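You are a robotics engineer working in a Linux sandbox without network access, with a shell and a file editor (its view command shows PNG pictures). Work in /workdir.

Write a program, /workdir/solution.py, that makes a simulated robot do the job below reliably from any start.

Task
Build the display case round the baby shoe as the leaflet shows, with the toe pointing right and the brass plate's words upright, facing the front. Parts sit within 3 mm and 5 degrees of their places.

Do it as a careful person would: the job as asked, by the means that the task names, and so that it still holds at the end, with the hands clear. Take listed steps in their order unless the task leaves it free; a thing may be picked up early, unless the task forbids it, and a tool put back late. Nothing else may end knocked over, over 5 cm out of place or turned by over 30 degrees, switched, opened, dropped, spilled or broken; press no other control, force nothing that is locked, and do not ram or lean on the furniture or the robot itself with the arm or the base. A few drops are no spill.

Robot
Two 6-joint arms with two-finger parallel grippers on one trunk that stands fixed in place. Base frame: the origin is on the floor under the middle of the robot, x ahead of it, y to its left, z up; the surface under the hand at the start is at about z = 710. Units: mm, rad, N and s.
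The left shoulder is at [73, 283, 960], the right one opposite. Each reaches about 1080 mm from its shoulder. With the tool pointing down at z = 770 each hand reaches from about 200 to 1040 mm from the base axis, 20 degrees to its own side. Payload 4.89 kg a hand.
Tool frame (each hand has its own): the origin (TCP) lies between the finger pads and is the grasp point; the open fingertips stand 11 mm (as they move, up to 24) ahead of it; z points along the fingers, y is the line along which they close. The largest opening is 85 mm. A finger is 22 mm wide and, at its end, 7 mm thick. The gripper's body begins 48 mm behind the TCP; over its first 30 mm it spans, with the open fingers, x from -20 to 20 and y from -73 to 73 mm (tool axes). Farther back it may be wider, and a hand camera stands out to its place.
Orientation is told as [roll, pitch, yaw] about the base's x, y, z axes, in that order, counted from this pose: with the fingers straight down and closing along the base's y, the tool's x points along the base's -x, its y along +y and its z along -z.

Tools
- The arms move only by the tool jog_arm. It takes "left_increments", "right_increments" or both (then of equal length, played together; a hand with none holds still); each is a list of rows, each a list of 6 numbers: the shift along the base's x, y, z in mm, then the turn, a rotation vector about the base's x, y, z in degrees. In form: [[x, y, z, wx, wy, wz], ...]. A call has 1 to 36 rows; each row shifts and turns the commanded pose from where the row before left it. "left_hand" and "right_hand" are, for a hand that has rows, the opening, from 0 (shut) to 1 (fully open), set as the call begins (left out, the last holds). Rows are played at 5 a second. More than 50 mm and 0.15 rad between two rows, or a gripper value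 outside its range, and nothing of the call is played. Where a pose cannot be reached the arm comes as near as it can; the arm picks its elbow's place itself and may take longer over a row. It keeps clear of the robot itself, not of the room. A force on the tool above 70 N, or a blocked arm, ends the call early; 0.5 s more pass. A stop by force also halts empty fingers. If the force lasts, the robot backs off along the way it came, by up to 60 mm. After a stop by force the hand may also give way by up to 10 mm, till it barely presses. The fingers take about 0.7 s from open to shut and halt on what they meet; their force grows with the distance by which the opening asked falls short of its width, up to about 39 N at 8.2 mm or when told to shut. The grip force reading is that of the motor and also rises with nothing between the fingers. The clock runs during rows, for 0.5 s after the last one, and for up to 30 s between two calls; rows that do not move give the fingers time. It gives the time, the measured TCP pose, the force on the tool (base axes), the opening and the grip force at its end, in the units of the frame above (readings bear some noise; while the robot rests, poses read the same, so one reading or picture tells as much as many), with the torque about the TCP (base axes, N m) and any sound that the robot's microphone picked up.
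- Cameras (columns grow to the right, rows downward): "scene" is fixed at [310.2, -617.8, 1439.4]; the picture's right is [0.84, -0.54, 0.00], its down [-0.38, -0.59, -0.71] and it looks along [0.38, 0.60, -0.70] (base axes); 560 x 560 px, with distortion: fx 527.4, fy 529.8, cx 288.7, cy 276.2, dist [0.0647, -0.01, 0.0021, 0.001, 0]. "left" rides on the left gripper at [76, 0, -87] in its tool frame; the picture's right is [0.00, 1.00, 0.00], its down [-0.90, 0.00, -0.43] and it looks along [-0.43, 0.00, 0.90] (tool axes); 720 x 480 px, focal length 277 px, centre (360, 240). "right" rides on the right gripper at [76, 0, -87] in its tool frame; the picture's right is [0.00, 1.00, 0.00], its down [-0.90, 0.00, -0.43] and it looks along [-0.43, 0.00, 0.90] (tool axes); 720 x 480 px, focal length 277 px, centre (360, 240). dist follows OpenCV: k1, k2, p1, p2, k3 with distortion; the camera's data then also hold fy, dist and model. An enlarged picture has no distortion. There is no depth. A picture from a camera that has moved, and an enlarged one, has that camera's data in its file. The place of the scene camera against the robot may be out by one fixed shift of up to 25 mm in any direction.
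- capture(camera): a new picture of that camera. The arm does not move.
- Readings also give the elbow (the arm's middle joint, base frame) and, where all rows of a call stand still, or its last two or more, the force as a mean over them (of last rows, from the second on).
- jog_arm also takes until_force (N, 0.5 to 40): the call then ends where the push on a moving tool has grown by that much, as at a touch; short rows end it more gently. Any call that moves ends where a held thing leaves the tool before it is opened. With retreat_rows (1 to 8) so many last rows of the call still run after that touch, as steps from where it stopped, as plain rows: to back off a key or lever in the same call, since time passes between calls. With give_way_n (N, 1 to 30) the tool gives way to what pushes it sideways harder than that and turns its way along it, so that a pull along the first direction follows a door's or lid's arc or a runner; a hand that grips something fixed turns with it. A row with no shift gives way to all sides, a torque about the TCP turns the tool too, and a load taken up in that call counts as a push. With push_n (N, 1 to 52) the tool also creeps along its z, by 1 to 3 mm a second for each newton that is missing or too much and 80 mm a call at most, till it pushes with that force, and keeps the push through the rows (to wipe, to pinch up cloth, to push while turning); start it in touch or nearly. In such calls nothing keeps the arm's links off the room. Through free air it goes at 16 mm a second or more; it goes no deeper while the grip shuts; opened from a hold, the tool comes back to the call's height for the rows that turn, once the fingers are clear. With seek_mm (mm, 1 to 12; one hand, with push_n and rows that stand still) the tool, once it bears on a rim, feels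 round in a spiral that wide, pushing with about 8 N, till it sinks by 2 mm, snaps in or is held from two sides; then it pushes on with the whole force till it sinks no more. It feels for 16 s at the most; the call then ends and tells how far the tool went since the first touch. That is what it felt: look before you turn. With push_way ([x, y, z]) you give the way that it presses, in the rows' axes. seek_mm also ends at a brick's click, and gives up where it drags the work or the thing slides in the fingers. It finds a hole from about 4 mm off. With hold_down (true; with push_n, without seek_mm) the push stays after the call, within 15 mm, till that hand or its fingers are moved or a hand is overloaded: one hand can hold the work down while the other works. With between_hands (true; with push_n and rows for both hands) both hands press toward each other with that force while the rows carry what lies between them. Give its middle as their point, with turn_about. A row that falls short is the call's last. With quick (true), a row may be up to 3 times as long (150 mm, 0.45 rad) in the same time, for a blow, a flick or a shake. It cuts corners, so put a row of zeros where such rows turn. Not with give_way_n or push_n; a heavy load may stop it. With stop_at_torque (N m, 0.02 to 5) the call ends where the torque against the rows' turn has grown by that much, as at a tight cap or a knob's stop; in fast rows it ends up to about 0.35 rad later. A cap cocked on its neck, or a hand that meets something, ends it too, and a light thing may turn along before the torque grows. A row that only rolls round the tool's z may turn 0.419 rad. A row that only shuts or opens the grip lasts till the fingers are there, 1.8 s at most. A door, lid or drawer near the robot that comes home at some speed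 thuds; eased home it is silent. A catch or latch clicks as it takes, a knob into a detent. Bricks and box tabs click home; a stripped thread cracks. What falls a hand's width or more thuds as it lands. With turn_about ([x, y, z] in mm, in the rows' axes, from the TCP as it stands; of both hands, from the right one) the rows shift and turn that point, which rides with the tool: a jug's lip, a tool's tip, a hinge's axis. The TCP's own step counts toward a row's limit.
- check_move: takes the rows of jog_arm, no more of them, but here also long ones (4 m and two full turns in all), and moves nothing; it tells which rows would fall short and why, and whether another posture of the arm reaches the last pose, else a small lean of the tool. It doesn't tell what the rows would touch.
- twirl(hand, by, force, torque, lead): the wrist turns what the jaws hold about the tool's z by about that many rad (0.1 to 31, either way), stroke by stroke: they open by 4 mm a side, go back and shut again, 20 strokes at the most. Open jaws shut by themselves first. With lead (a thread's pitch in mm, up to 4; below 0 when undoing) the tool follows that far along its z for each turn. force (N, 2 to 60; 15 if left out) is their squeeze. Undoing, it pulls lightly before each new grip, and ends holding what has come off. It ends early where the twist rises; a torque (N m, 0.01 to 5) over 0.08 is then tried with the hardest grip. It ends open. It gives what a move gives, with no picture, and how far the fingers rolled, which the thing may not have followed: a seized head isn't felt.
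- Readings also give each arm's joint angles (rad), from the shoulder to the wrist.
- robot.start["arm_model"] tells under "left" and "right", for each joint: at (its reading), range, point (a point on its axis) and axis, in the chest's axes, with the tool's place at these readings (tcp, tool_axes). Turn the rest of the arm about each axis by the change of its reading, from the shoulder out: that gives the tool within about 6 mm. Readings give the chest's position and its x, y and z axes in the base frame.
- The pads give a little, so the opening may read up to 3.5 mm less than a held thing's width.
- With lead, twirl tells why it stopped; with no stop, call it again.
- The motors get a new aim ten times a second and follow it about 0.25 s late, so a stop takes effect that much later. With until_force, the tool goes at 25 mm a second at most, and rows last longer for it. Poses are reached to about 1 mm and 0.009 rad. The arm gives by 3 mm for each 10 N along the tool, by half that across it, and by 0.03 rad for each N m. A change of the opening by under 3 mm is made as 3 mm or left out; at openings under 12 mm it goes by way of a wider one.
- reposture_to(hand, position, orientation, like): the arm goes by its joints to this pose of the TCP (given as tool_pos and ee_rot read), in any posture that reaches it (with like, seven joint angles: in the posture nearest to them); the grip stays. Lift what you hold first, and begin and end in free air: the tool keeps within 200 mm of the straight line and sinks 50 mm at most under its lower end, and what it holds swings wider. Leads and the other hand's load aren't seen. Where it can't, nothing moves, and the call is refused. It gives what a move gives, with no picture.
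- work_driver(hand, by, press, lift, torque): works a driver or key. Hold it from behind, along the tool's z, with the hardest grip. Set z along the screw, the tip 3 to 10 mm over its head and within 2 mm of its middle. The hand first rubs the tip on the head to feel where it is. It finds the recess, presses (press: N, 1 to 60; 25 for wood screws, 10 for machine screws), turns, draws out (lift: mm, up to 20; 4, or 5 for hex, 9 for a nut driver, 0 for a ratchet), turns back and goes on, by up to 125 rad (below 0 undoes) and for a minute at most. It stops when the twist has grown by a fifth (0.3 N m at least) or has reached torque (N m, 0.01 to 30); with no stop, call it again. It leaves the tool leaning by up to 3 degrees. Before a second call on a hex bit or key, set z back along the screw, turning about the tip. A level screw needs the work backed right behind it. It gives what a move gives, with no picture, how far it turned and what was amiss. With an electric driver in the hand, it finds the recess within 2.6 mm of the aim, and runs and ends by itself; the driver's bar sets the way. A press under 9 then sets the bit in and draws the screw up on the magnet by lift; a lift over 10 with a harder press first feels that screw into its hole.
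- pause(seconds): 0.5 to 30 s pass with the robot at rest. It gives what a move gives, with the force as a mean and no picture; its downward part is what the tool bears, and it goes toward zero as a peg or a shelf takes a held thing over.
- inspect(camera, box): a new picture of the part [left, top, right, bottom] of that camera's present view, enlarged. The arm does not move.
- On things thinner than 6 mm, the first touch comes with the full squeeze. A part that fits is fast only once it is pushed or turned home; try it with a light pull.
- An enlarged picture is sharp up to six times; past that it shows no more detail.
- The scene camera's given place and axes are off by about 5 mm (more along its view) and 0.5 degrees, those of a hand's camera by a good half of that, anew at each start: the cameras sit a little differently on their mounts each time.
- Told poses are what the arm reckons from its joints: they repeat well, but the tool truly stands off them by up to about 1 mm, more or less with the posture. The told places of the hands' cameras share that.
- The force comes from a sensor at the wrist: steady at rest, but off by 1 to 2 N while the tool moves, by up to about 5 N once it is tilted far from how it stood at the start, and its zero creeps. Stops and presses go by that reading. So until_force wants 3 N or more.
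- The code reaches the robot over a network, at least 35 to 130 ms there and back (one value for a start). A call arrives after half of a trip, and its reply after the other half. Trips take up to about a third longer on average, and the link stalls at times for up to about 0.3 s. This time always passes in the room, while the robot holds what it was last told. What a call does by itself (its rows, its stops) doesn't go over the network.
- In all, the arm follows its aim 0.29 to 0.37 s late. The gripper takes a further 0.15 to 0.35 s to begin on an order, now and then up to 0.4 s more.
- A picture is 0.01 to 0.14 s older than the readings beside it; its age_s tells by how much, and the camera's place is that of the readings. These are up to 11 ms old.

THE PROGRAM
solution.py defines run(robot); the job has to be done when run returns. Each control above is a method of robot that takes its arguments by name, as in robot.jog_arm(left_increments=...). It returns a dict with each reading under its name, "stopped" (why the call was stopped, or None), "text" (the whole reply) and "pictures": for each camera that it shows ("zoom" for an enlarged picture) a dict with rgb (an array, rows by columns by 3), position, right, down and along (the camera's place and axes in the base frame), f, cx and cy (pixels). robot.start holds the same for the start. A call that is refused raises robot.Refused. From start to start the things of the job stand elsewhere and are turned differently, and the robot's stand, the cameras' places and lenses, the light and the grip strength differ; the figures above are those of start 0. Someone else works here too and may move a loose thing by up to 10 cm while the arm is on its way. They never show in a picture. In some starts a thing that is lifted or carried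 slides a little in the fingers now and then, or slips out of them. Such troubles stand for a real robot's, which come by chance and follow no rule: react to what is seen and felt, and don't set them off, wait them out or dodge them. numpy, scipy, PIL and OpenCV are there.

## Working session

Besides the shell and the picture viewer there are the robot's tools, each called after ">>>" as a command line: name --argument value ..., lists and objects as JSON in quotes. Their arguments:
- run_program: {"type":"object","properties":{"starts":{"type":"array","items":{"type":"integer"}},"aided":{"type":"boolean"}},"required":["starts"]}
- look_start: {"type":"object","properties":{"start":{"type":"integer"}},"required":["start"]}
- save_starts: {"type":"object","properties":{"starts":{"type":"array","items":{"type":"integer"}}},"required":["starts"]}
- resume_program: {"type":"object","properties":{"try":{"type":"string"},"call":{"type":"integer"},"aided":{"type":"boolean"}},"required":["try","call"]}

Start 0 reads:
time_s: 0.0
left_tool_pos: [656.7, 341.4, 1060.2]
left_ee_rot: [-0.002, -0.002, 0.0]
left_contact_force: [0.1, 0.1, -0.1]
left_ft_torque: [-0.02, 0.01, 0.0]
left_grip_width: 85.2
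left_gripper_force: 0.0
left_joint angles: [-0.094, 0.239, 0.0, 1.513, 1.752, 1.569, -0.094]
left_elbow: [161.1, 422.9, 1373.1]
right_tool_pos: [551.1, -100.0, 1039.6]
right_ee_rot: [0.0, 0.002, 0.0]
right_contact_force: [0.0, -0.2, -0.1]
right_ft_torque: [0.03, 0.0, -0.01]
right_grip_width: 85.2
right_gripper_force: 0.1
right_joint angles: [0.346, 0.213, 0.0, 1.597, 1.81, 1.569, 0.346]
right_elbow: [143.0, -382.8, 1375.0]
chest position: [-0.2, 0.0, 960.0]
chest axes: [[1.0, 0.0004, 0.0], [-0.0004, 1.0, 0.0], [0.0, 0.0, 1.0]]
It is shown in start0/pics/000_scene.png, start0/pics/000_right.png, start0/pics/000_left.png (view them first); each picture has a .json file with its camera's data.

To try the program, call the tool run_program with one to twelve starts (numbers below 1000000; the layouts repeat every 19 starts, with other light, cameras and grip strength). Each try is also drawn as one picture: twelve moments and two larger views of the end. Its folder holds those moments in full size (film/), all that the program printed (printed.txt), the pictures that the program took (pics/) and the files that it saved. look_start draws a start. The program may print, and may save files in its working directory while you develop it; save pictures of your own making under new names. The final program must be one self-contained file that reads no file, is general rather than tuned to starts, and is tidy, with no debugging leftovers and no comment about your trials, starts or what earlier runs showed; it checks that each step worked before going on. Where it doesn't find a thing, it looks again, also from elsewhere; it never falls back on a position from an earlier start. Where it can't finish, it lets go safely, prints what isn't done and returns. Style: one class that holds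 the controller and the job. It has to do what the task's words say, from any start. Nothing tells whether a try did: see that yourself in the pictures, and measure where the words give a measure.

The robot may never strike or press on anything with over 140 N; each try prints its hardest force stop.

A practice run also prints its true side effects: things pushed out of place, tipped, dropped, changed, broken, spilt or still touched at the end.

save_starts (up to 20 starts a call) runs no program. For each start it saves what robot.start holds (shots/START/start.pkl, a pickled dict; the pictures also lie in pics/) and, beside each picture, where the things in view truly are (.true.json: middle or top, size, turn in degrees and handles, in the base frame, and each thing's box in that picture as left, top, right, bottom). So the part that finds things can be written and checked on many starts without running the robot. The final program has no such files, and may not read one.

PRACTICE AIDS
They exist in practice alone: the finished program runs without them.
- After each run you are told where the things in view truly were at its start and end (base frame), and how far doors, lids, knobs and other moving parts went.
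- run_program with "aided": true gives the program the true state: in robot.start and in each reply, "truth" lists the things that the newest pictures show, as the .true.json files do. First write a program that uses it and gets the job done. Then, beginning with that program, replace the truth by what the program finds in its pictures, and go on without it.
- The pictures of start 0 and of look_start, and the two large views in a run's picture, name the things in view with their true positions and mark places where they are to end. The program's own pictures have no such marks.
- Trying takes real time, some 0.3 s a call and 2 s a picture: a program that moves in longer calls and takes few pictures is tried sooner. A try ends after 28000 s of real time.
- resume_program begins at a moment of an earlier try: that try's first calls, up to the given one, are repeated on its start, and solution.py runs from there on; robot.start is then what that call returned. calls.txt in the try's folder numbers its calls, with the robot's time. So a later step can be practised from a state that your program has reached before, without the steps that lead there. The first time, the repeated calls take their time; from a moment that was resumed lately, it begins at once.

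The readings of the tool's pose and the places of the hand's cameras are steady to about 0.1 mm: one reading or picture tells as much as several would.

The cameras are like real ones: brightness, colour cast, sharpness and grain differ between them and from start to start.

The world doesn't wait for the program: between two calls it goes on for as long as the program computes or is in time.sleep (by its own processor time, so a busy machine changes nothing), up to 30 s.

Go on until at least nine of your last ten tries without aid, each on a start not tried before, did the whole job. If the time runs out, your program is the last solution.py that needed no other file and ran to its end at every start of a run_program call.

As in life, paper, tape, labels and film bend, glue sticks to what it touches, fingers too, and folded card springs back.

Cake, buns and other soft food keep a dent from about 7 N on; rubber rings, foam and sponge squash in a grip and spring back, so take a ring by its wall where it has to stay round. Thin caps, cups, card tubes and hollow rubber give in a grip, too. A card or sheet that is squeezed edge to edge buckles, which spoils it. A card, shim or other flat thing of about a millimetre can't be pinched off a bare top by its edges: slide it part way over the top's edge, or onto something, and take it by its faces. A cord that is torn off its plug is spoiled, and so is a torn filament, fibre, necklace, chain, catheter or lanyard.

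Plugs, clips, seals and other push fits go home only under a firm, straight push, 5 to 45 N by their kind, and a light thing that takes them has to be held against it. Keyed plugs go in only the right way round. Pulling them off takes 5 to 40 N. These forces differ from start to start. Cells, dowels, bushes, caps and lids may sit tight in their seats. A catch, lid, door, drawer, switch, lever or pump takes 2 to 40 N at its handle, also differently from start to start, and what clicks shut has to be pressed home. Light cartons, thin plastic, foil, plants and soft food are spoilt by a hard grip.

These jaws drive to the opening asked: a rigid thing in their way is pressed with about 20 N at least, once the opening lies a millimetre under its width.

```bash
cd /workdir; ls -laR . | head -50; cat start0/pics/*.json; nproc; free -g; python3 -V; pip list 2>/dev/null
```

```text
.:
total 16
drwxr-xr-x  4 agent agent 4096 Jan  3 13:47 .
drwxr-xr-x 22 root  root  4096 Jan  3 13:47 ..
drwxr-xr-x  2 agent agent 4096 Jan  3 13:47 pics
drwxr-xr-x  3 agent agent 4096 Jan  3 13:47 start0

./pics:
total 8
drwxr-xr-x 2 agent agent 4096 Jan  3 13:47 .
drwxr-xr-x 4 agent agent 4096 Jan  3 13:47 ..

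./start0:
total 12
drwxr-xr-x 3 agent agent 4096 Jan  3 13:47 .
drwxr-xr-x 4 agent agent 4096 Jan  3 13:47 ..
drwxr-xr-x 2 agent agent 4096 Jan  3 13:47 pics

./start0/pics:
total 1472
drwxr-xr-x 2 agent agent   4096 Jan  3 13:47 .
drwxr-xr-x 3 agent agent   4096 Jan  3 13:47 ..
-rw-r--r-- 1 agent agent    195 Jan  1  1970 000_left.json
-rw-r--r-- 1 agent agent 447003 Jan  1  1970 000_left.png
-rw-r--r-- 1 agent agent    193 Jan  1  1970 000_right.json
-rw-r--r-- 1 agent agent 534369 Jan  1  1970 000_right.png
-rw-r--r-- 1 agent agent    269 Jan  1  1970 000_scene.json
-rw-r--r-- 1 agent agent 498651 Jan  1  1970 000_scene.png
{"position": [579.9, 341.0, 1145.8], "right": [0.0005, 1.0, -0.0003], "down": [0.9023, -0.0003, 0.4311], "along": [0.4311, -0.0004, -0.9023], "f": 277.1, "cx": 360.0, "cy": 240.0, "age_s": 0.016}{"position": [476.8, -101.8, 1126.8], "right": [0.0006, 1.0, 0.0012], "down": [0.9037, -0.0011, 0.4281], "along": [0.4282, 0.001, -0.9037], "f": 277.1, "cx": 360.0, "cy": 240.0, "age_s": 0.042}{"position": [310.2, -617.8, 1439.4], "right": [0.841, -0.541, 0.0], "down": [-0.381, -0.5923, -0.7099], "along": [0.3841, 0.5971, -0.7043], "f": 527.4, "cx": 288.7, "cy": 276.2, "fy": 529.8, "dist": [0.0647, -0.01, 0.0021, 0.001, 0], "model": "radial", "age_s": 0.055}2
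               total        used        free      shared  buff/cache   available
Mem:               3           0           3           0           0           3
Swap:              0           0           0
Python 3.13.15
```

View /workdir/start0/pics/000_scene.png

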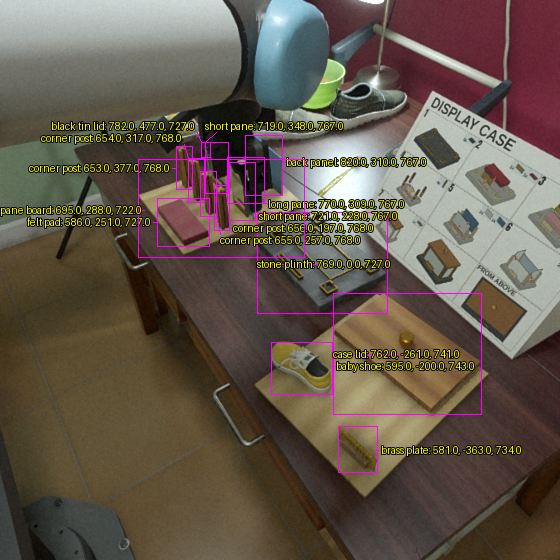

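View /workdir/start0/pics/000_right.png

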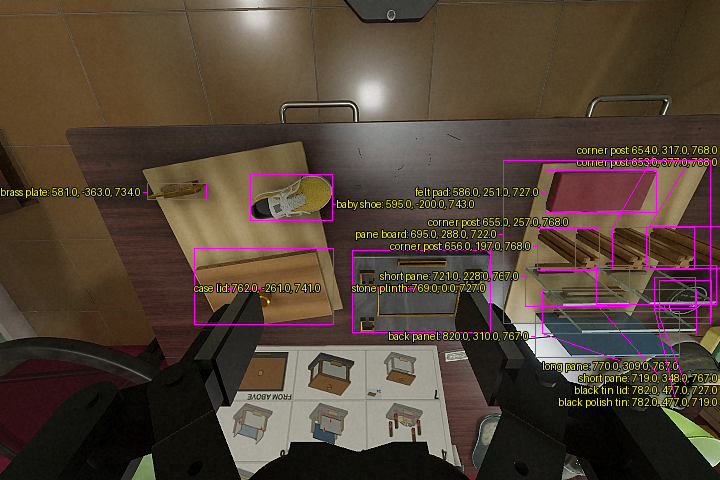

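View /workdir/start0/pics/000_left.png

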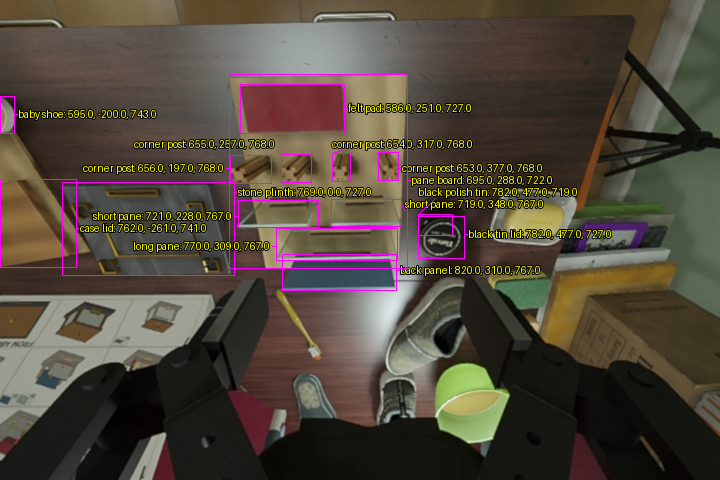

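>>> save_starts --starts '[0,1,2,3,4,5,6,7,8,9,10,11,12,13,14,15,16,17,18]'

```text
shots/0: start.pkl, pics/000_scene.true.json, pics/000_right.true.json, pics/000_left.true.json
shots/1: start.pkl, pics/000_scene.true.json, pics/000_right.true.json, pics/000_left.true.json
shots/2: start.pkl, pics/000_scene.true.json, pics/000_right.true.json, pics/000_left.true.json
shots/3: start.pkl, pics/000_scene.true.json, pics/000_right.true.json, pics/000_left.true.json
shots/4: start.pkl, pics/000_scene.true.json, pics/000_right.true.json, pics/000_left.true.json
shots/5: start.pkl, pics/000_scene.true.json, pics/000_right.true.json, pics/000_left.true.json
shots/6: start.pkl, pics/000_scene.true.json, pics/000_right.true.json, pics/000_left.true.json
shots/7: start.pkl, pics/000_scene.true.json, pics/000_right.true.json, pics/000_left.true.json
shots/8: start.pkl, pics/000_scene.true.json, pics/000_right.true.json, pics/000_left.true.json
shots/9: start.pkl, pics/000_scene.true.json, pics/000_right.true.json, pics/000_left.true.json
shots/10: start.pkl, pics/000_scene.true.json, pics/000_right.true.json, pics/000_left.true.json
shots/11: start.pkl, pics/000_scene.true.json, pics/000_right.true.json, pics/000_left.true.json
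shots/12: start.pkl, pics/000_scene.true.json, pics/000_right.true.json, pics/000_left.true.json
shots/13: start.pkl, pics/000_scene.true.json, pics/000_right.true.json, pics/000_left.true.json
shots/14: start.pkl, pics/000_scene.true.json, pics/000_right.true.json, pics/000_left.true.json
shots/15: start.pkl, pics/000_scene.true.json, pics/000_right.true.json, pics/000_left.true.json
shots/16: start.pkl, pics/000_scene.true.json, pics/000_right.true.json, pics/000_left.true.json
shots/17: start.pkl, pics/000_scene.true.json, pics/000_right.true.json, pics/000_left.true.json
shots/18: start.pkl, pics/000_scene.true.json, pics/000_right.true.json, pics/000_left.true.json
```

```bash
cd /workdir; python3 -c "
import numpy, scipy, cv2, PIL; print(numpy.__version__, scipy.__version__, cv2.__version__, PIL.__version__)
try:
    import matplotlib; print('mpl')
except Exception as e: print(e)
"; ls -R shots | head -30
```

```text
2.3.5 1.16.1 4.12.0 12.3.0
No module named 'matplotlib'
shots:
0
1
10
11
12
13
14
15
16
17
18
2
3
4
5
6
7
8
9

shots/0:
pics
start.pkl

shots/0/pics:
000_left.json
000_left.png
000_left.true.json
000_right.json
```

```bash
cd /workdir; cat shots/0/pics/000_right.true.json; echo; python3 -c "
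import pickle
s=pickle.load(open('shots/0/start.pkl','rb'))
for k,v in s.items():
    if k=='pictures':
        for c,p in v.items(): print(c,{a:(b if a!='rgb' else b.shape) for a,b in p.items()})
    else: print(k,v)
"
```

```text
{"time_s": 0.0, "things": [{"name": "stone plinth", "centre": [769.0, 0.0, 727.0], "size": [224.0, 160.0, 34.0], "yaw": -89.0, "tilt": 0, "foot_top_z": [710.0, 744.0], "box": [352, 250, 490, 332]}, {"name": "felt pad", "centre": [586.0, 251.0, 727.0], "size": [134.0, 58.0, 18.0], "yaw": -89.0, "tilt": 0, "foot_top_z": [718.0, 736.0], "box": [545, 170, 656, 212]}, {"name": "baby shoe", "centre": [595.0, -200.0, 743.0], "size": [120.0, 53.0, 50.0], "yaw": 103.0, "tilt": 0, "foot_top_z": [718.0, 768.0], "box": [250, 174, 332, 220]}, {"name": "corner post", "centre": [653.0, 377.0, 768.0], "size": [18.0, 18.0, 100.0], "yaw": -89.0, "tilt": 0, "foot_top_z": [718.0, 818.0], "box": [649, 226, 720, 268]}, {"name": "corner post", "centre": [654.0, 317.0, 768.0], "size": [18.0, 18.0, 100.0], "yaw": -89.0, "tilt": 0, "foot_top_z": [718.0, 818.0], "box": [612, 227, 694, 269]}, {"name": "corner post", "centre": [655.0, 257.0, 768.0], "size": [18.0, 18.0, 100.0], "yaw": -89.0, "tilt": 0, "foot_top_z": [718.0, 818.0], "box": [575, 227, 646, 269]}, {"name": "corner post", "centre": [656.0, 197.0, 768.0], "size": [18.0, 18.0, 100.0], "yaw": -89.0, "tilt": 0, "foot_top_z": [718.0, 818.0], "box": [537, 228, 599, 270]}, {"name": "back panel", "centre": [820.0, 310.0, 767.0], "size": [165.0, 3.0, 99.0], "yaw": -89.0, "tilt": 0, "foot_top_z": [718.0, 817.0], "box": [535, 311, 679, 357]}, {"name": "long pane", "centre": [770.0, 309.0, 767.0], "size": [165.0, 3.0, 99.0], "yaw": -89.0, "tilt": 0, "foot_top_z": [718.0, 817.0], "box": [542, 289, 696, 333]}, {"name": "short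 pane", "centre": [719.0, 348.0, 767.0], "size": [89.0, 3.0, 99.0], "yaw": -89.0, "tilt": 0, "foot_top_z": [718.0, 817.0], "box": [596, 265, 716, 304]}, {"name": "short pane", "centre": [721.0, 228.0, 767.0], "size": [89.0, 3.0, 99.0], "yaw": -89.0, "tilt": 0, "foot_top_z": [718.0, 817.0], "box": [525, 267, 629, 306]}, {"name": "case lid", "centre": [762.0, -261.0, 741.0], "size": [205.0, 129.0, 37.0], "yaw": -80.0, "tilt": 0, "foot_top_z": [723.0, 760.0], "box": [194, 248, 333, 324]}, {"name": "brass plate", "centre": [581.0, -363.0, 734.0], "size": [70.0, 3.0, 32.0], "yaw": -80.0, "tilt": 0, "foot_top_z": [718.0, 750.0], "box": [147, 183, 206, 199]}, {"name": "pane board", "centre": [695.0, 288.0, 722.0], "size": [240.0, 300.0, 24.0], "yaw": -89.0, "tilt": 0, "foot_top_z": [710.0, 734.0], "box": [503, 160, 710, 323]}, {"name": "black tin lid", "centre": [782.0, 477.0, 727.0], "size": [76.0, 74.0, 11.0], "yaw": -100.0, "tilt": 0, "foot_top_z": [721.0, 732.0], "box": [659, 280, 711, 317]}, {"name": "black polish tin", "centre": [782.0, 477.0, 719.0], "size": [72.0, 72.0, 19.0], "yaw": -100.0, "tilt": 0, "foot_top_z": [710.0, 729.0], "box": [654, 277, 695, 308]}]}
stopped None
text time_s: 0.0
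left_tool_pos: [656.7, 341.4, 1060.2]
left_ee_rot: [-0.002, -0.002, 0.0]
left_contact_force: [0.1, 0.1, -0.1]
left_ft_torque: [-0.02, 0.01, 0.0]
left_grip_width: 85.2
left_gripper_force: 0.0
left_joint angles: [-0.094, 0.239, 0.0, 1.513, 1.752, 1.569, -0.094]
left_elbow: [161.1, 422.9, 1373.1]
right_tool_pos: [551.1, -100.0, 1039.6]
right_ee_rot: [0.0, 0.002, 0.0]
right_contact_force: [0.0, -0.2, -0.1]
right_ft_torque: [0.03, 0.0, -0.01]
right_grip_width: 85.2
right_gripper_force: 0.1
right_joint angles: [0.346, 0.213, 0.0, 1.597, 1.81, 1.569, 0.346]
right_elbow: [143.0, -382.8, 1375.0]
chest position: [-0.2, 0.0, 960.0]
chest axes: [[1.0, 0.0004, 0.0], [-0.0004, 1.0, 0.0], [0.0, 0.0, 1.0]]
time_s 0.0
left_tool_pos [656.7, 341.4, 1060.2]
left_ee_rot [-0.002, -0.002, 0.0]
left_contact_force [0.1, 0.1, -0.1]
left_ft_torque [-0.02, 0.01, 0.0]
left_grip_width 85.2
left_gripper_force 0.0
left_joint angles [-0.094, 0.239, 0.0, 1.513, 1.752, 1.569, -0.094]
left_elbow [161.1, 422.9, 1373.1]
right_tool_pos [551.1, -100.0, 1039.6]
right_ee_rot [0.0, 0.002, 0.0]
right_contact_force [0.0, -0.2, -0.1]
right_ft_torque [0.03, 0.0, -0.01]
right_grip_width 85.2
right_gripper_force 0.1
right_joint angles [0.346, 0.213, 0.0, 1.597, 1.81, 1.569, 0.346]
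right_elbow [143.0, -382.8, 1375.0]
chest position [-0.2, 0.0, 960.0]
chest axes [[1.0, 0.0004, 0.0], [-0.0004, 1.0, 0.0], [0.0, 0.0, 1.0]]
scene {'position': array([ 310.2, -617.8, 1439.4]), 'right': array([ 0.841, -0.541,  0.   ]), 'down': array([-0.381 , -0.5923, -0.7099]), 'along': array([ 0.3841,  0.5971, -0.7043]), 'f': 527.4, 'cx': 288.7, 'cy': 276.2, 'fy': 529.8, 'dist': array([ 0.0647, -0.01  ,  0.0021,  0.001 ,  0.    ]), 'model': 'radial', 'age_s': 0.055, 'rgb': (560, 560, 3)}
right {'position': array([ 476.8, -101.8, 1126.8]), 'right': array([6.0e-04, 1.0e+00, 1.2e-03]), 'down': array([ 0.9037, -0.0011,  0.4281]), 'along': array([ 0.4282,  0.001 , -0.9037]), 'f': 277.1, 'cx': 360.0, 'cy': 240.0, 'age_s': 0.042, 'rgb': (480, 720, 3)}
left {'position': array([ 579.9,  341. , 1145.8]), 'right': array([ 5.e-04,  1.e+00, -3.e-04]), 'down': array([ 9.023e-01, -3.000e-04,  4.311e-01]), 'along': array([ 4.311e-01, -4.000e-04, -9.023e-01]), 'f': 277.1, 'cx': 360.0, 'cy': 240.0, 'age_s': 0.016, 'rgb': (480, 720, 3)}
arm_model {'left': {'at': [-0.0939, 0.23963, 0.00017, 1.51233, 1.75318, 1.56975, -0.09407], 'range': [[-2.96706, 2.96706], [-1.65806, 1.95477], [0.0, 0.0], [0.03491, 2.86234], [-1.15192, 4.76475], [-2.96706, 2.96706], [-3.05433, 3.05433]], 'point': [[60.0, 420.0, 0.0], [72.9, 282.6, 0.0], [72.9, 282.6, 0.0], [161.1, 422.5, 412.8], [545.0, 458.6, 342.2], [556.9, 332.2, 342.2], [656.6, 341.4, 242.3]], 'axis': [[0.0, 0.0, -1.0], [-0.0937, 0.9956, 0.0], [0.0, 0.0, 0.0], [-0.0937, 0.9956, 0.0], [0.0937, -0.9956, 0.0], [0.9956, 0.0937, 0.0011], [-0.0012, 0.0009, 1.0]], 'slides': [False, False, False, False, False, False, False], 'tcp': [656.7, 341.3, 100.2], 'tool_axes': [[-1.0, 0.0003, -0.0012], [0.0003, 1.0, -0.0009], [0.0012, -0.0009, -1.0]]}, 'right': {'at':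 [0.34592, 0.2138, 0.0, 1.59733, 1.80956, 1.5694, 0.34627], 'range': [[-2.96706, 2.96706], [-1.65806, 1.95477], [0.0, 0.0], [0.03491, 2.86234], [-1.15192, 4.76475], [-2.96706, 2.96706], [-3.05433, 3.05433]], 'point': [[60.0, -420.0, 0.0], [13.2, -290.2, 0.0], [13.2, -290.2, 0.0], [142.4, -382.9, 415.3], [500.6, -253.8, 322.0], [457.6, -134.3, 322.0], [551.5, -100.3, 221.9]], 'axis': [[0.0, 0.0, 1.0], [-0.339, 0.9408, 0.0], [0.0, 0.0, 0.0], [-0.339, 0.9408, 0.0], [0.339, -0.9408, 0.0], [-0.9408, -0.339, 0.0015], [-0.0019, 0.0008, -1.0]], 'slides': [False, False, False, False, False, False, False], 'tcp': [551.2, -100.2, 79.8], 'tool_axes': [[-1.0, 0.0003, 0.0019], [0.0003, 1.0, 0.0008], [-0.0019, 0.0008, -1.0]]}}
```

```bash
cd /workdir; mkdir -p dev; python3 -c "
from PIL import Image
for cam in ['scene','right','left']:
  for part,(a,b) in enumerate([(0,9),(9,18)]):
    ims=[Image.open(f'shots/{i}/pics/000_{cam}.png') for i in range(a,b)]
    w,h=ims[0].size
    M=Image.new('RGB',(w*3,h*3))
    for i,im in enumerate(ims): M.paste(im,((i%3)*w,(i//3)*h))
    M.save(f'dev/m_{cam}_{part}.png')
"
```

```text
(no output)
```

View /workdir/dev/m_scene_0.png

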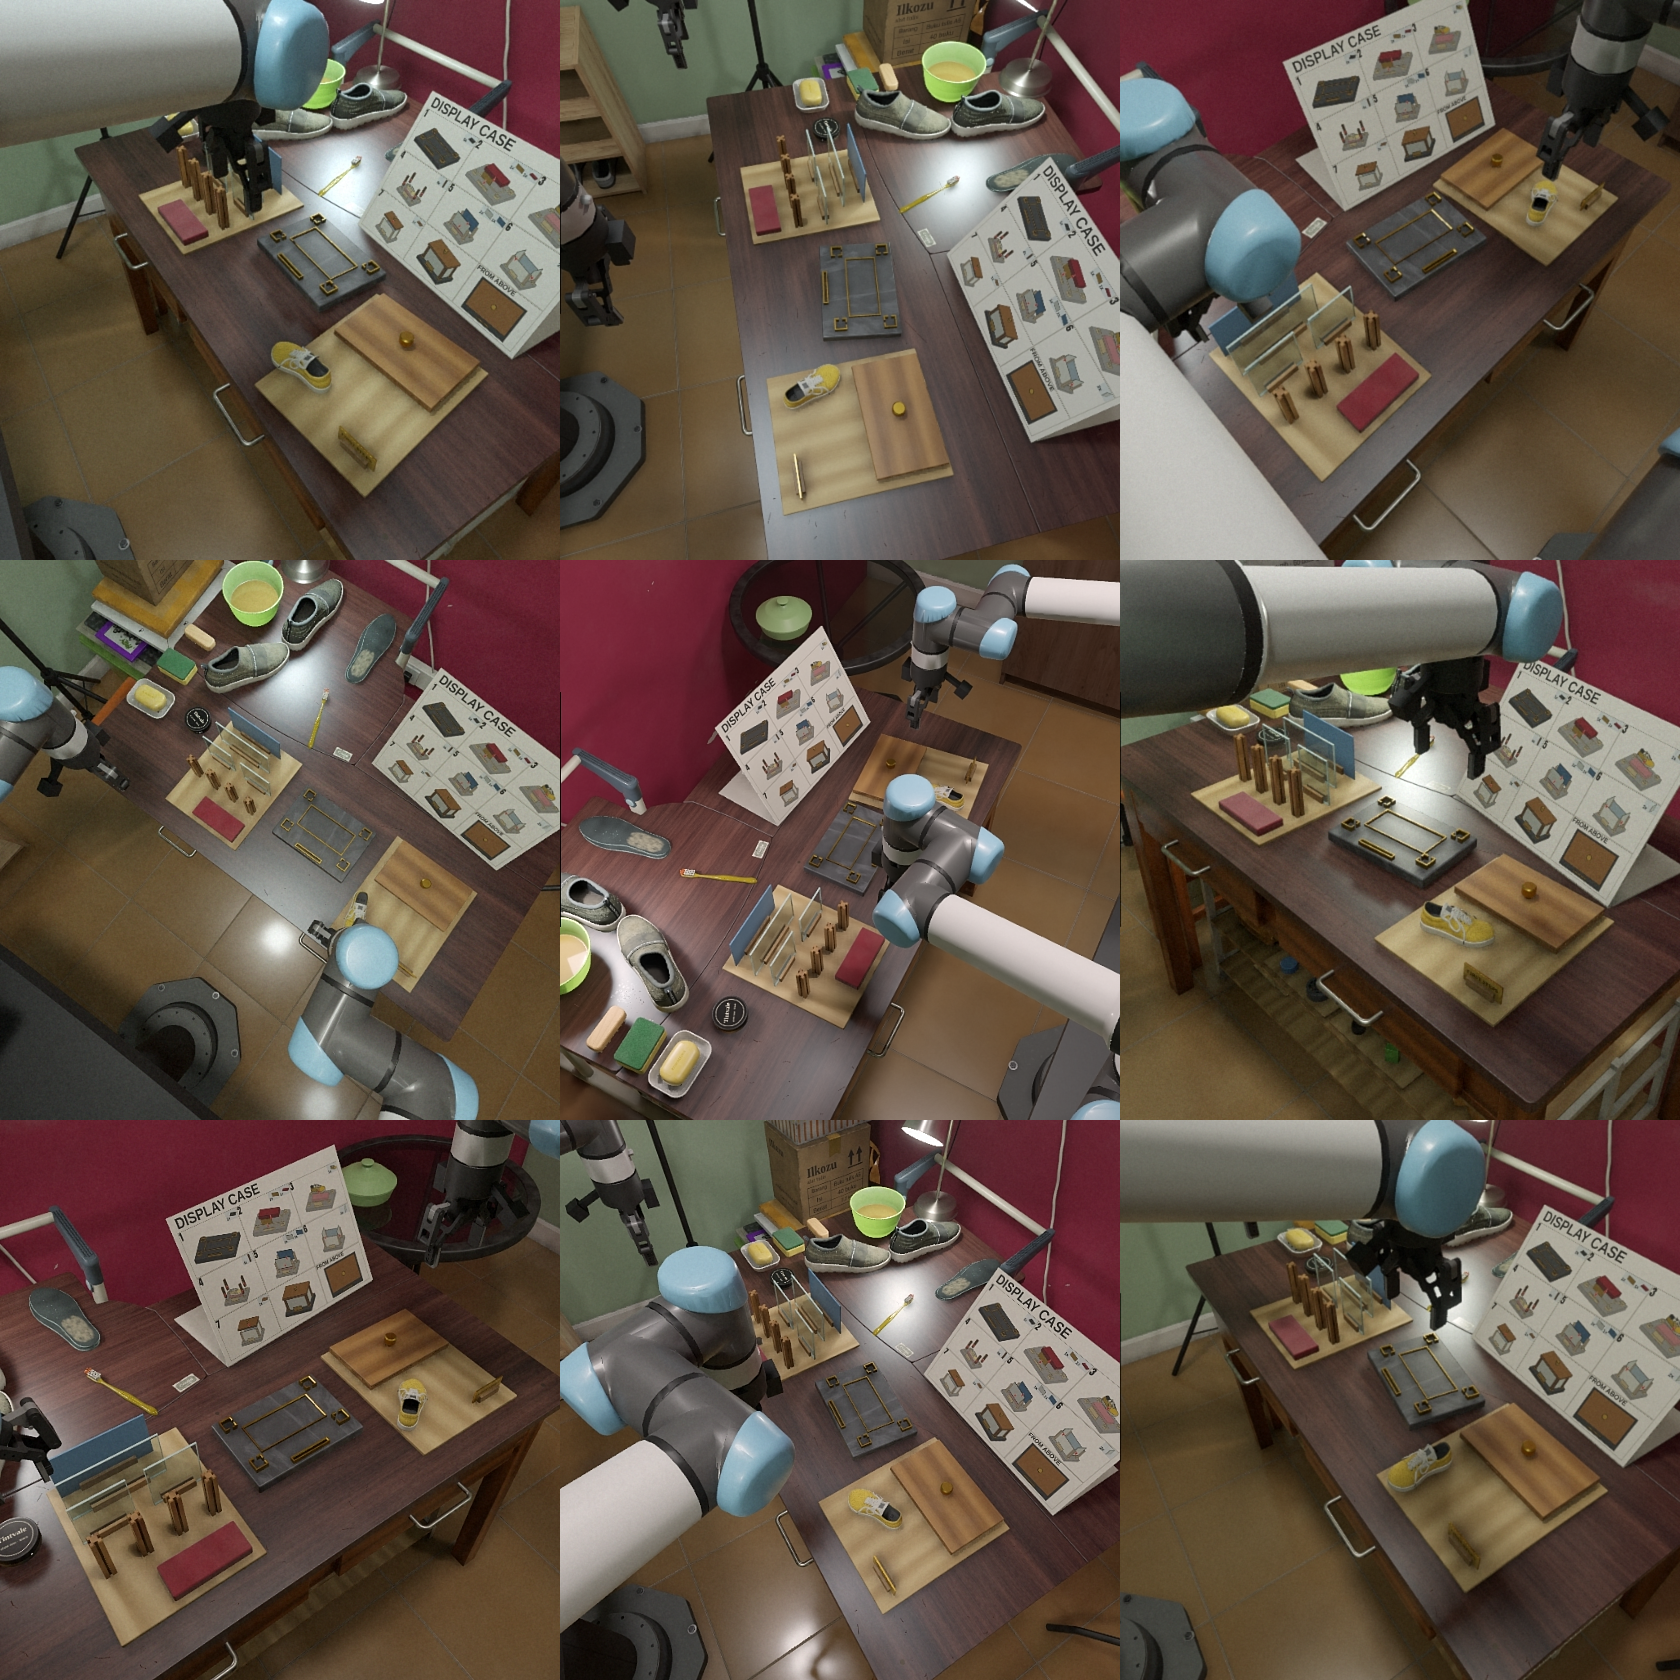

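View /workdir/dev/m_right_0.png

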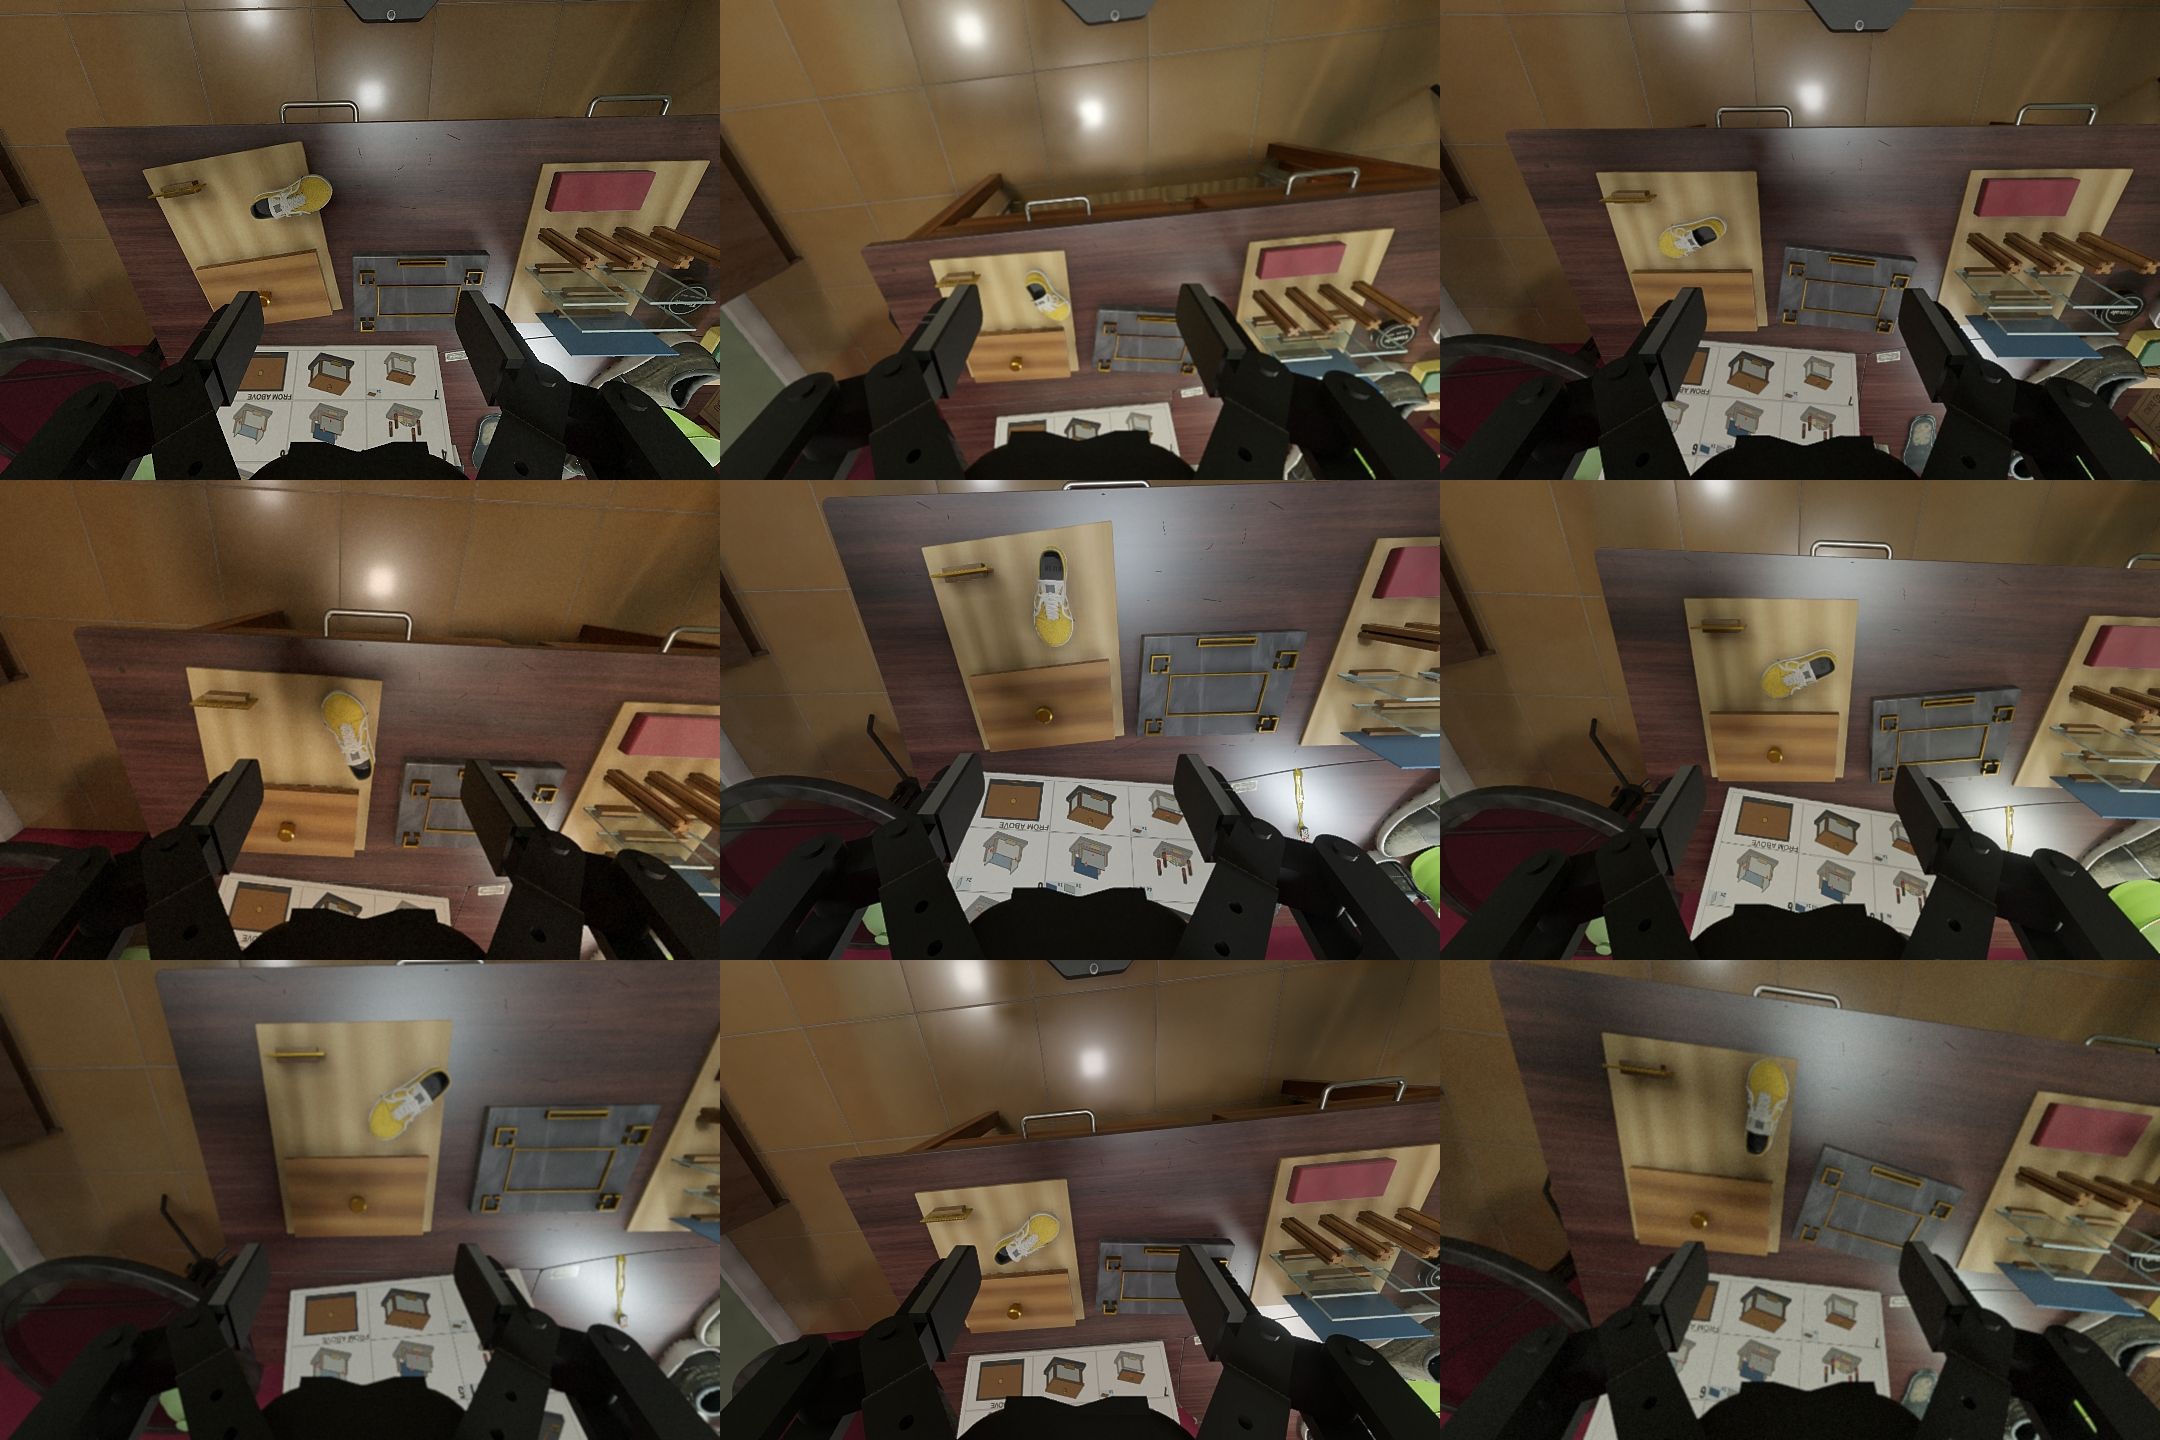

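```bash
cd /workdir; cat > dev/tr.py <<'E'
import json,pickle,sys,glob
for i in range(19):
    T={}
    for cam in ['scene','left','right']:
        for t in json.load(open(f'shots/{i}/pics/000_{cam}.true.json'))['things']:
            T[(t['name'],tuple(t['centre']))]=t
    s=pickle.load(open(f'shots/{i}/start.pkl','rb'))
    print('==',i,s['left_tool_pos'],s['right_tool_pos'],s['chest position'])
    seen=set()
    out=[]
    for k in sorted(T):
        t=T[k]
        if t['name'] in seen: continue
        seen.add(t['name'])
        if t['name'] in ('stone plinth','baby shoe','case lid','brass plate','pane board'):
            out.append(f"{t['name'].split()[-1]} {[int(x) for x in t['centre']]} {[int(x) for x in t['size']]} {int(t['yaw'])}")
    print('  ',' | '.join(out))
E
python3 dev/tr.py
```

```text
== 0 [656.7, 341.4, 1060.2] [551.1, -100.0, 1039.6] [-0.2, 0.0, 960.0]
   shoe [595, -200, 743] [120, 53, 50] 103 | plate [581, -363, 734] [70, 3, 32] -80 | lid [762, -261, 741] [205, 129, 37] -80 | board [695, 288, 722] [240, 300, 24] -89 | plinth [769, 0, 727] [224, 160, 34] -89
== 1 [606.6, 464.8, 1023.8] [551.7, -97.7, 1058.6] [-0.1, -0.2, 959.9]
   shoe [789, -157, 743] [120, 53, 50] 26 | plate [752, -311, 734] [70, 3, 32] -85 | lid [940, -225, 741] [205, 129, 37] -85 | board [823, 331, 722] [240, 300, 24] -84 | plinth [906, 45, 727] [224, 160, 34] -94
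== 2 [675.2, 276.6, 1008.3] [528.7, -185.9, 1047.6] [0.0, -0.1, 960.1]
   shoe [639, -362, 743] [120, 53, 50] -67 | plate [575, -443, 734] [70, 3, 32] -89 | lid [769, -371, 741] [205, 129, 37] -89 | board [682, 188, 722] [240, 300, 24] -89 | plinth [747, -111, 727] [224, 160, 34] -97
== 3 [619.0, 355.4, 993.2] [601.0, -227.7, 961.8] [0.1, -0.1, 960.1]
   shoe [701, -241, 743] [120, 53, 50] -161 | plate [656, -393, 734] [70, 3, 32] -94 | lid [855, -336, 741] [205, 129, 37] -94 | board [815, 222, 722] [240, 300, 24] -92 | plinth [828, -59, 727] [224, 160, 34] -92
== 4 [519.7, 209.5, 1056.3] [690.6, -242.1, 1035.1] [0.0, 0.0, 959.9]
   shoe [635, -277, 743] [120, 53, 50] -2 | plate [604, -388, 734] [70, 3, 32] -83 | lid [789, -294, 741] [205, 129, 37] -83 | board [710, 251, 722] [240, 300, 24] -88 | plinth [756, -40, 727] [224, 160, 34] -88
== 5 [566.6, 369.9, 956.9] [669.1, -251.3, 1040.6] [0.2, -0.2, 960.0]
   shoe [705, -254, 743] [120, 53, 50] -66 | plate [639, -361, 734] [70, 3, 32] -90 | lid [834, -291, 741] [205, 129, 37] -90 | board [779, 271, 722] [240, 300, 24] -92 | plinth [817, -20, 727] [224, 160, 34] -85
== 6 [629.6, 326.0, 1039.2] [688.6, -386.7, 1021.1] [-0.0, 0.0, 960.1]
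   shoe [653, -327, 743] [120, 53, 50] -50 | plate [596, -465, 734] [70, 3, 32] -89 | lid [789, -392, 741] [205, 129, 37] -89 | plinth [735, -106, 727] [224, 160, 34] -89
== 7 [504.8, 471.7, 1023.4] [559.2, -27.0, 1027.3] [0.1, -0.1, 959.9]
   shoe [735, -113, 743] [120, 53, 50] 121 | plate [692, -233, 734] [70, 3, 32] -84 | lid [879, -144, 741] [205, 129, 37] -84 | board [745, 405, 722] [240, 300, 24] -84 | plinth [826, 116, 727] [224, 160, 34] -91
== 8 [658.8, 102.8, 975.5] [688.4, -348.1, 1020.9] [0.0, -0.0, 960.0]
   shoe [663, -397, 743] [120, 53, 50] 166 | plate [615, -545, 734] [70, 3, 32] -97 | lid [817, -498, 741] [205, 129, 37] -97 | board [803, 68, 722] [240, 300, 24] -97 | plinth [820, -233, 727] [224, 160, 34] -108
== 9 [554.5, 338.0, 1009.7] [540.7, -148.7, 962.1] [0.0, 0.0, 960.0]
   shoe [748, -194, 743] [120, 53, 50] 39 | plate [727, -335, 734] [70, 3, 32] -85 | lid [915, -248, 741] [205, 129, 37] -85 | board [823, 318, 722] [240, 300, 24] -88 | plinth [874, 16, 727] [224, 160, 34] -86
== 10 [650.1, 259.4, 1050.2] [646.1, -229.0, 1031.2] [-0.0, 0.0, 959.8]
   shoe [622, -269, 743] [120, 53, 50] -88 | plate [573, -423, 734] [70, 3, 32] -96 | lid [775, -373, 741] [205, 129, 37] -96 | board [752, 192, 722] [240, 300, 24] -96 | plinth [777, -108, 727] [224, 160, 34] -95
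== 11 [550.6, 381.8, 1063.5] [635.2, -131.1, 986.0] [0.0, -0.0, 959.9]
   shoe [680, -196, 743] [120, 53, 50] -65 | plate [617, -344, 734] [70, 3, 32] -88 | lid [810, -268, 741] [205, 129, 37] -88 | board [773, 284, 722] [240, 300, 24] -93 | plinth [783, 3, 727] [224, 160, 34] -93
== 12 [587.0, 255.5, 970.5] [638.9, -237.2, 1038.0] [0.1, 0.0, 959.9]
   shoe [775, -228, 743] [120, 53, 50] -21 | plate [720, -374, 734] [70, 3, 32] -92 | lid [917, -309, 741] [205, 129, 37] -92 | board [887, 236, 722] [240, 300, 24] -94 | plinth [891, -45, 727] [224, 160, 34] -94
== 13 [592.2, 136.2, 992.1] [627.1, -345.3, 1060.2] [-0.1, -0.1, 960.1]
   shoe [718, -377, 743] [120, 53, 50] 115 | plate [664, -492, 734] [70, 3, 32] -90 | lid [859, -422, 741] [205, 129, 37] -90 | board [818, 129, 722] [240, 300, 24] -92 | plinth [832, -152, 727] [224, 160, 34] -92
== 14 [642.8, 403.6, 974.4] [601.0, -127.5, 956.9] [0.1, 0.0, 960.0]
   shoe [676, -177, 743] [120, 53, 50] 117 | plate [625, -294, 734] [70, 3, 32] -88 | lid [818, -217, 741] [205, 129, 37] -88 | board [718, 340, 722] [240, 300, 24] -88 | plinth [785, 44, 727] [224, 160, 34] -96
== 15 [666.2, 231.6, 1020.5] [691.5, -248.5, 999.9] [0.1, -0.1, 960.1]
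   shoe [572, -318, 743] [120, 53, 50] 6 | plate [525, -464, 734] [70, 3, 32] -90 | lid [719, -393, 741] [205, 129, 37] -90 | board [706, 169, 722] [240, 300, 24] -95 | plinth [726, -130, 727] [224, 160, 34] -97
== 16 [511.1, 229.8, 1034.0] [660.9, -306.2, 1049.0] [0.1, 0.0, 960.0]
   shoe [645, -355, 743] [120, 53, 50] -77 | plate [591, -493, 734] [70, 3, 32] -92 | lid [789, -430, 741] [205, 129, 37] -92 | board [791, 136, 722] [240, 300, 24] -97 | plinth [786, -151, 727] [224, 160, 34] -98
== 17 [587.3, 315.0, 957.4] [612.6, -211.0, 1059.6] [-0.0, -0.0, 959.9]
   shoe [618, -260, 743] [120, 53, 50] -166 | plate [575, -430, 734] [70, 3, 32] -88 | lid [768, -352, 741] [205, 129, 37] -88 | board [717, 212, 722] [240, 300, 24] -92 | plinth [742, -76, 727] [224, 160, 34] -92
== 18 [580.2, 322.0, 975.7] [550.6, -105.6, 1028.6] [0.2, 0.0, 960.0]
   shoe [667, -233, 743] [120, 53, 50] 165 | plate [615, -341, 734] [70, 3, 32] -95 | lid [816, -288, 741] [205, 129, 37] -95 | board [770, 283, 722] [240, 300, 24] -92 | plinth [803, -14, 727] [224, 160, 34] -86
```

```bash
cd /workdir; cat > dev/lib.py <<'E'
import numpy as np, pickle
from scipy.spatial.transform import Rotation as Rot
from PIL import Image
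R0=np.diag([-1.,1.,-1.])
def rpy(r): return Rot.from_euler('xyz',r).as_matrix()
def ori(yaw=0,pitch=0,roll=0): return Rot.from_euler('xyz',[roll,pitch,yaw],degrees=True).as_matrix()
class B:
    def __init__(s,robot):
        s.r=robot; s.last=robot.start; s.n=0
    def pose(s,h):
        return np.array(s.last[h+'_tool_pos'],float), rpy(s.last[h+'_ee_rot'])
    def go(s,h,p,R=None,grip=None,step=45,**kw):
        p0,Ra=s.pose(h)
        if R is None: R=Ra
        d=np.array(p,float)-p0; w=Rot.from_matrix(R@Ra.T).as_rotvec()
        n=int(max(1,np.ceil(np.linalg.norm(d)/step),np.ceil(np.linalg.norm(w)/0.14)))
        rows=[list(d/n)+list(np.degrees(w)/n)]*n
        while rows:
            a={h+'_increments':rows[:36]}; rows=rows[36:]
            if grip is not None: a[h+'_hand']=grip
            s.last=s.r.jog_arm(**a,**kw)
        print('go',h,np.round(p,1),'->',s.last[h+'_tool_pos'],s.last[h+'_ee_rot'],s.last[h+'_contact_force'],s.last[h+'_grip_width'],s.last['stopped'])
        return s.last
    def save(s,name,pic):
        Image.fromarray(pic['rgb']).save(name+'.png')
        pickle.dump({k:v for k,v in pic.items() if k!='rgb'},open(name+'.pkl','wb'))
    def cap(s,cam,name):
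        r=s.r.capture(camera=cam); s.save(name,r['pictures'][cam]); return r
    def zoom(s,cam,box,name):
        r=s.r.inspect(camera=cam,box=[int(b) for b in box]); s.save(name,r['pictures']['zoom']); return r
def proj(pic,P):
    d=np.asarray(P,float)-pic['position']
    z=d@pic['along']
    return np.stack([pic['cx']+pic['f']*(d@pic['right'])/z,pic['cy']+pic['f']*(d@pic['down'])/z],-1)
E
cat dev/lib.py > solution.py; cat >> solution.py <<'E'
def run(robot):
    b=B(robot)
    r=b.go('right',[800,-40,1000],ori(0,-35))
    print(r['text']); print(r.keys(), r['pictures'].keys())
    r=b.cap('right','leaf'); print(r['text'], r.keys())
    r=b.zoom('right',[180,60,540,300],'leafz'); print(r['text'],{k:(v if k!='rgb' else v.shape) for k,v in r['pictures']['zoom'].items()})
    for i,x in enumerate((200,310,420)):
        for j,y in enumerate((80,160,240)):
            b.zoom('right',[x-10,y-10,x+120,y+90],f'leafz{i}{j}')
E
```

```text
(no output)
```

>>> run_program --starts '[0]' --aided true

```text
start 0: the program ran to its end; ended at 7 s after 12 calls; force stops 0; side effects: none; picture: runs/002_start0/film.png
truly, at the start (base frame, mm): stone plinth middle [769.0, 0.0, 727.0], turned -89.0 degrees; felt pad middle [586.0, 251.0, 727.0], turned -89.0 degrees; baby shoe middle [595.0, -200.0, 743.0], turned 103.0 degrees; corner post middle [653.0, 377.0, 768.0], turned -89.0 degrees; corner post middle [654.0, 317.0, 768.0], turned -89.0 degrees; corner post middle [655.0, 257.0, 768.0], turned -89.0 degrees; corner post middle [656.0, 197.0, 768.0], turned -89.0 degrees; back panel middle [820.0, 310.0, 767.0], turned -89.0 degrees; long pane middle [770.0, 309.0, 767.0], turned -89.0 degrees; short pane middle [719.0, 348.0, 767.0],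 turned -89.0 degrees; short pane middle [721.0, 228.0, 767.0], turned -89.0 degrees; case lid middle [762.0, -261.0, 741.0], turned -80.0 degrees; brass plate middle [581.0, -363.0, 734.0], turned -80.0 degrees; pane board middle [695.0, 288.0, 722.0], turned -89.0 degrees; black tin lid middle [782.0, 477.0, 727.0], turned -100.0 degrees; black polish tin middle [782.0, 477.0, 719.0], turned -100.0 degrees
truly, at the end (base frame, mm): stone plinth middle [769.0, 0.0, 727.0], turned -89.0 degrees; felt pad middle [586.0, 251.0, 727.0], turned -89.0 degrees; baby shoe middle [595.0, -200.0, 743.0], turned 103.0 degrees; corner post middle [653.0, 377.0, 768.0], turned -89.0 degrees; corner post middle [654.0, 317.0, 768.0], turned -89.0 degrees; corner post middle [655.0, 257.0, 768.0], turned -89.0 degrees; corner post middle [656.0, 197.0, 768.0], turned -89.0 degrees; back panel middle [820.0, 310.0, 767.0], turned -89.0 degrees; long pane middle [770.0, 309.0, 767.0], turned -89.0 degrees; short pane middle [719.0, 348.0, 767.0], turned -89.0 degrees; short pane middle [721.0, 228.0, 767.0], turned -89.0 degrees; case lid middle [762.0, -261.0, 741.0], turned -80.0 degrees; brass plate middle [581.0, -363.0, 734.0], turned -80.0 degrees; display case leaflet middle [1003.0, -156.0, 843.0], turned -90.0 degrees; pane board middle [695.0, 288.0, 722.0], turned -89.0 degrees; sticker middle [940.0, 102.0, 710.0], turned -80.0 degrees
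go right [ 800  -40 1000] -> [799.8, -40.7, 1000.4] [0.002, -0.604, -0.002] [-0.5, -2.9, -0.4] 85.2 None
time_s: 2.0
left_tool_pos: [656.7, 341.4, 1060.3]
left_ee_rot: [0.0, -0.002, 0.0]
left_contact_force: [-0.3, 0.0, 0.0]
left_ft_torque: [0.02, -0.04, 0.0]
left_grip_width: 85.2
left_gripper_force: 0.0
left_joint angles: [-0.094, 0.239, 0.0, 1.513, 1.754, 1.571, -0.094]
left_elbow: [161.1, 422.9, 1373.1]
right_tool_pos: [799.8, -40.7, 1000.4]
right_ee_rot: [0.002, -0.604, -0.002]
right_contact_force: [-0.5, -2.9, -0.4]
right_ft_torque: [0.31, -0.06, 0.17]
right_grip_width: 85.2
right_gripper_force: 0.0
right_joint angles: [0.372, 0.642, 0.0, 1.333, 2.546, 1.778, 0.314]
right_elbow: [294.9, -321.1, 1300.0]
right joints allow a turn about the tool's z of: [2.618, -3.316]
chest position: [-0.2, 0.0, 960.0]
chest axes: [[1.0, 0.0001, 0.0], [-0.0001, 1.0, 0.0], [0.0, 0.0, 1.0]]
dict_keys(['stopped', 'text', 'time_s', 'left_tool_pos', 'left_ee_rot', 'left_contact_force', 'left_ft_torque', 'left_grip_width', 'left_gripper_force', 'left_joint angles', 'left_elbow', 'right_tool_pos', 'right_ee_rot', 'right_contact_force', 'right_ft_torque', 'right_grip_width', 'right_gripper_force', 'right_joint angles', 'right_elbow', "right joints allow a turn about the tool's z of", 'chest position', 'chest axes', 'truth', 'pictures']) dict_keys([])
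taken dict_keys(['stopped', 'text', 'taken', 'truth', 'pictures'])
2.00 times; it has an f, cx and cy of its own {'position': array([ 689.1,  -42.2, 1028.7]), 'right': array([0.0017, 1.    , 0.0027]), 'down': array([ 0.4965, -0.0031,  0.868 ]), 'along': array([ 8.680e-01, -1.000e-04, -4.965e-01]), 'f': 554.2, 'cx': 360.0, 'cy': 360.0, 'age_s': 0.026, 'rgb': (480, 720, 3)}
```

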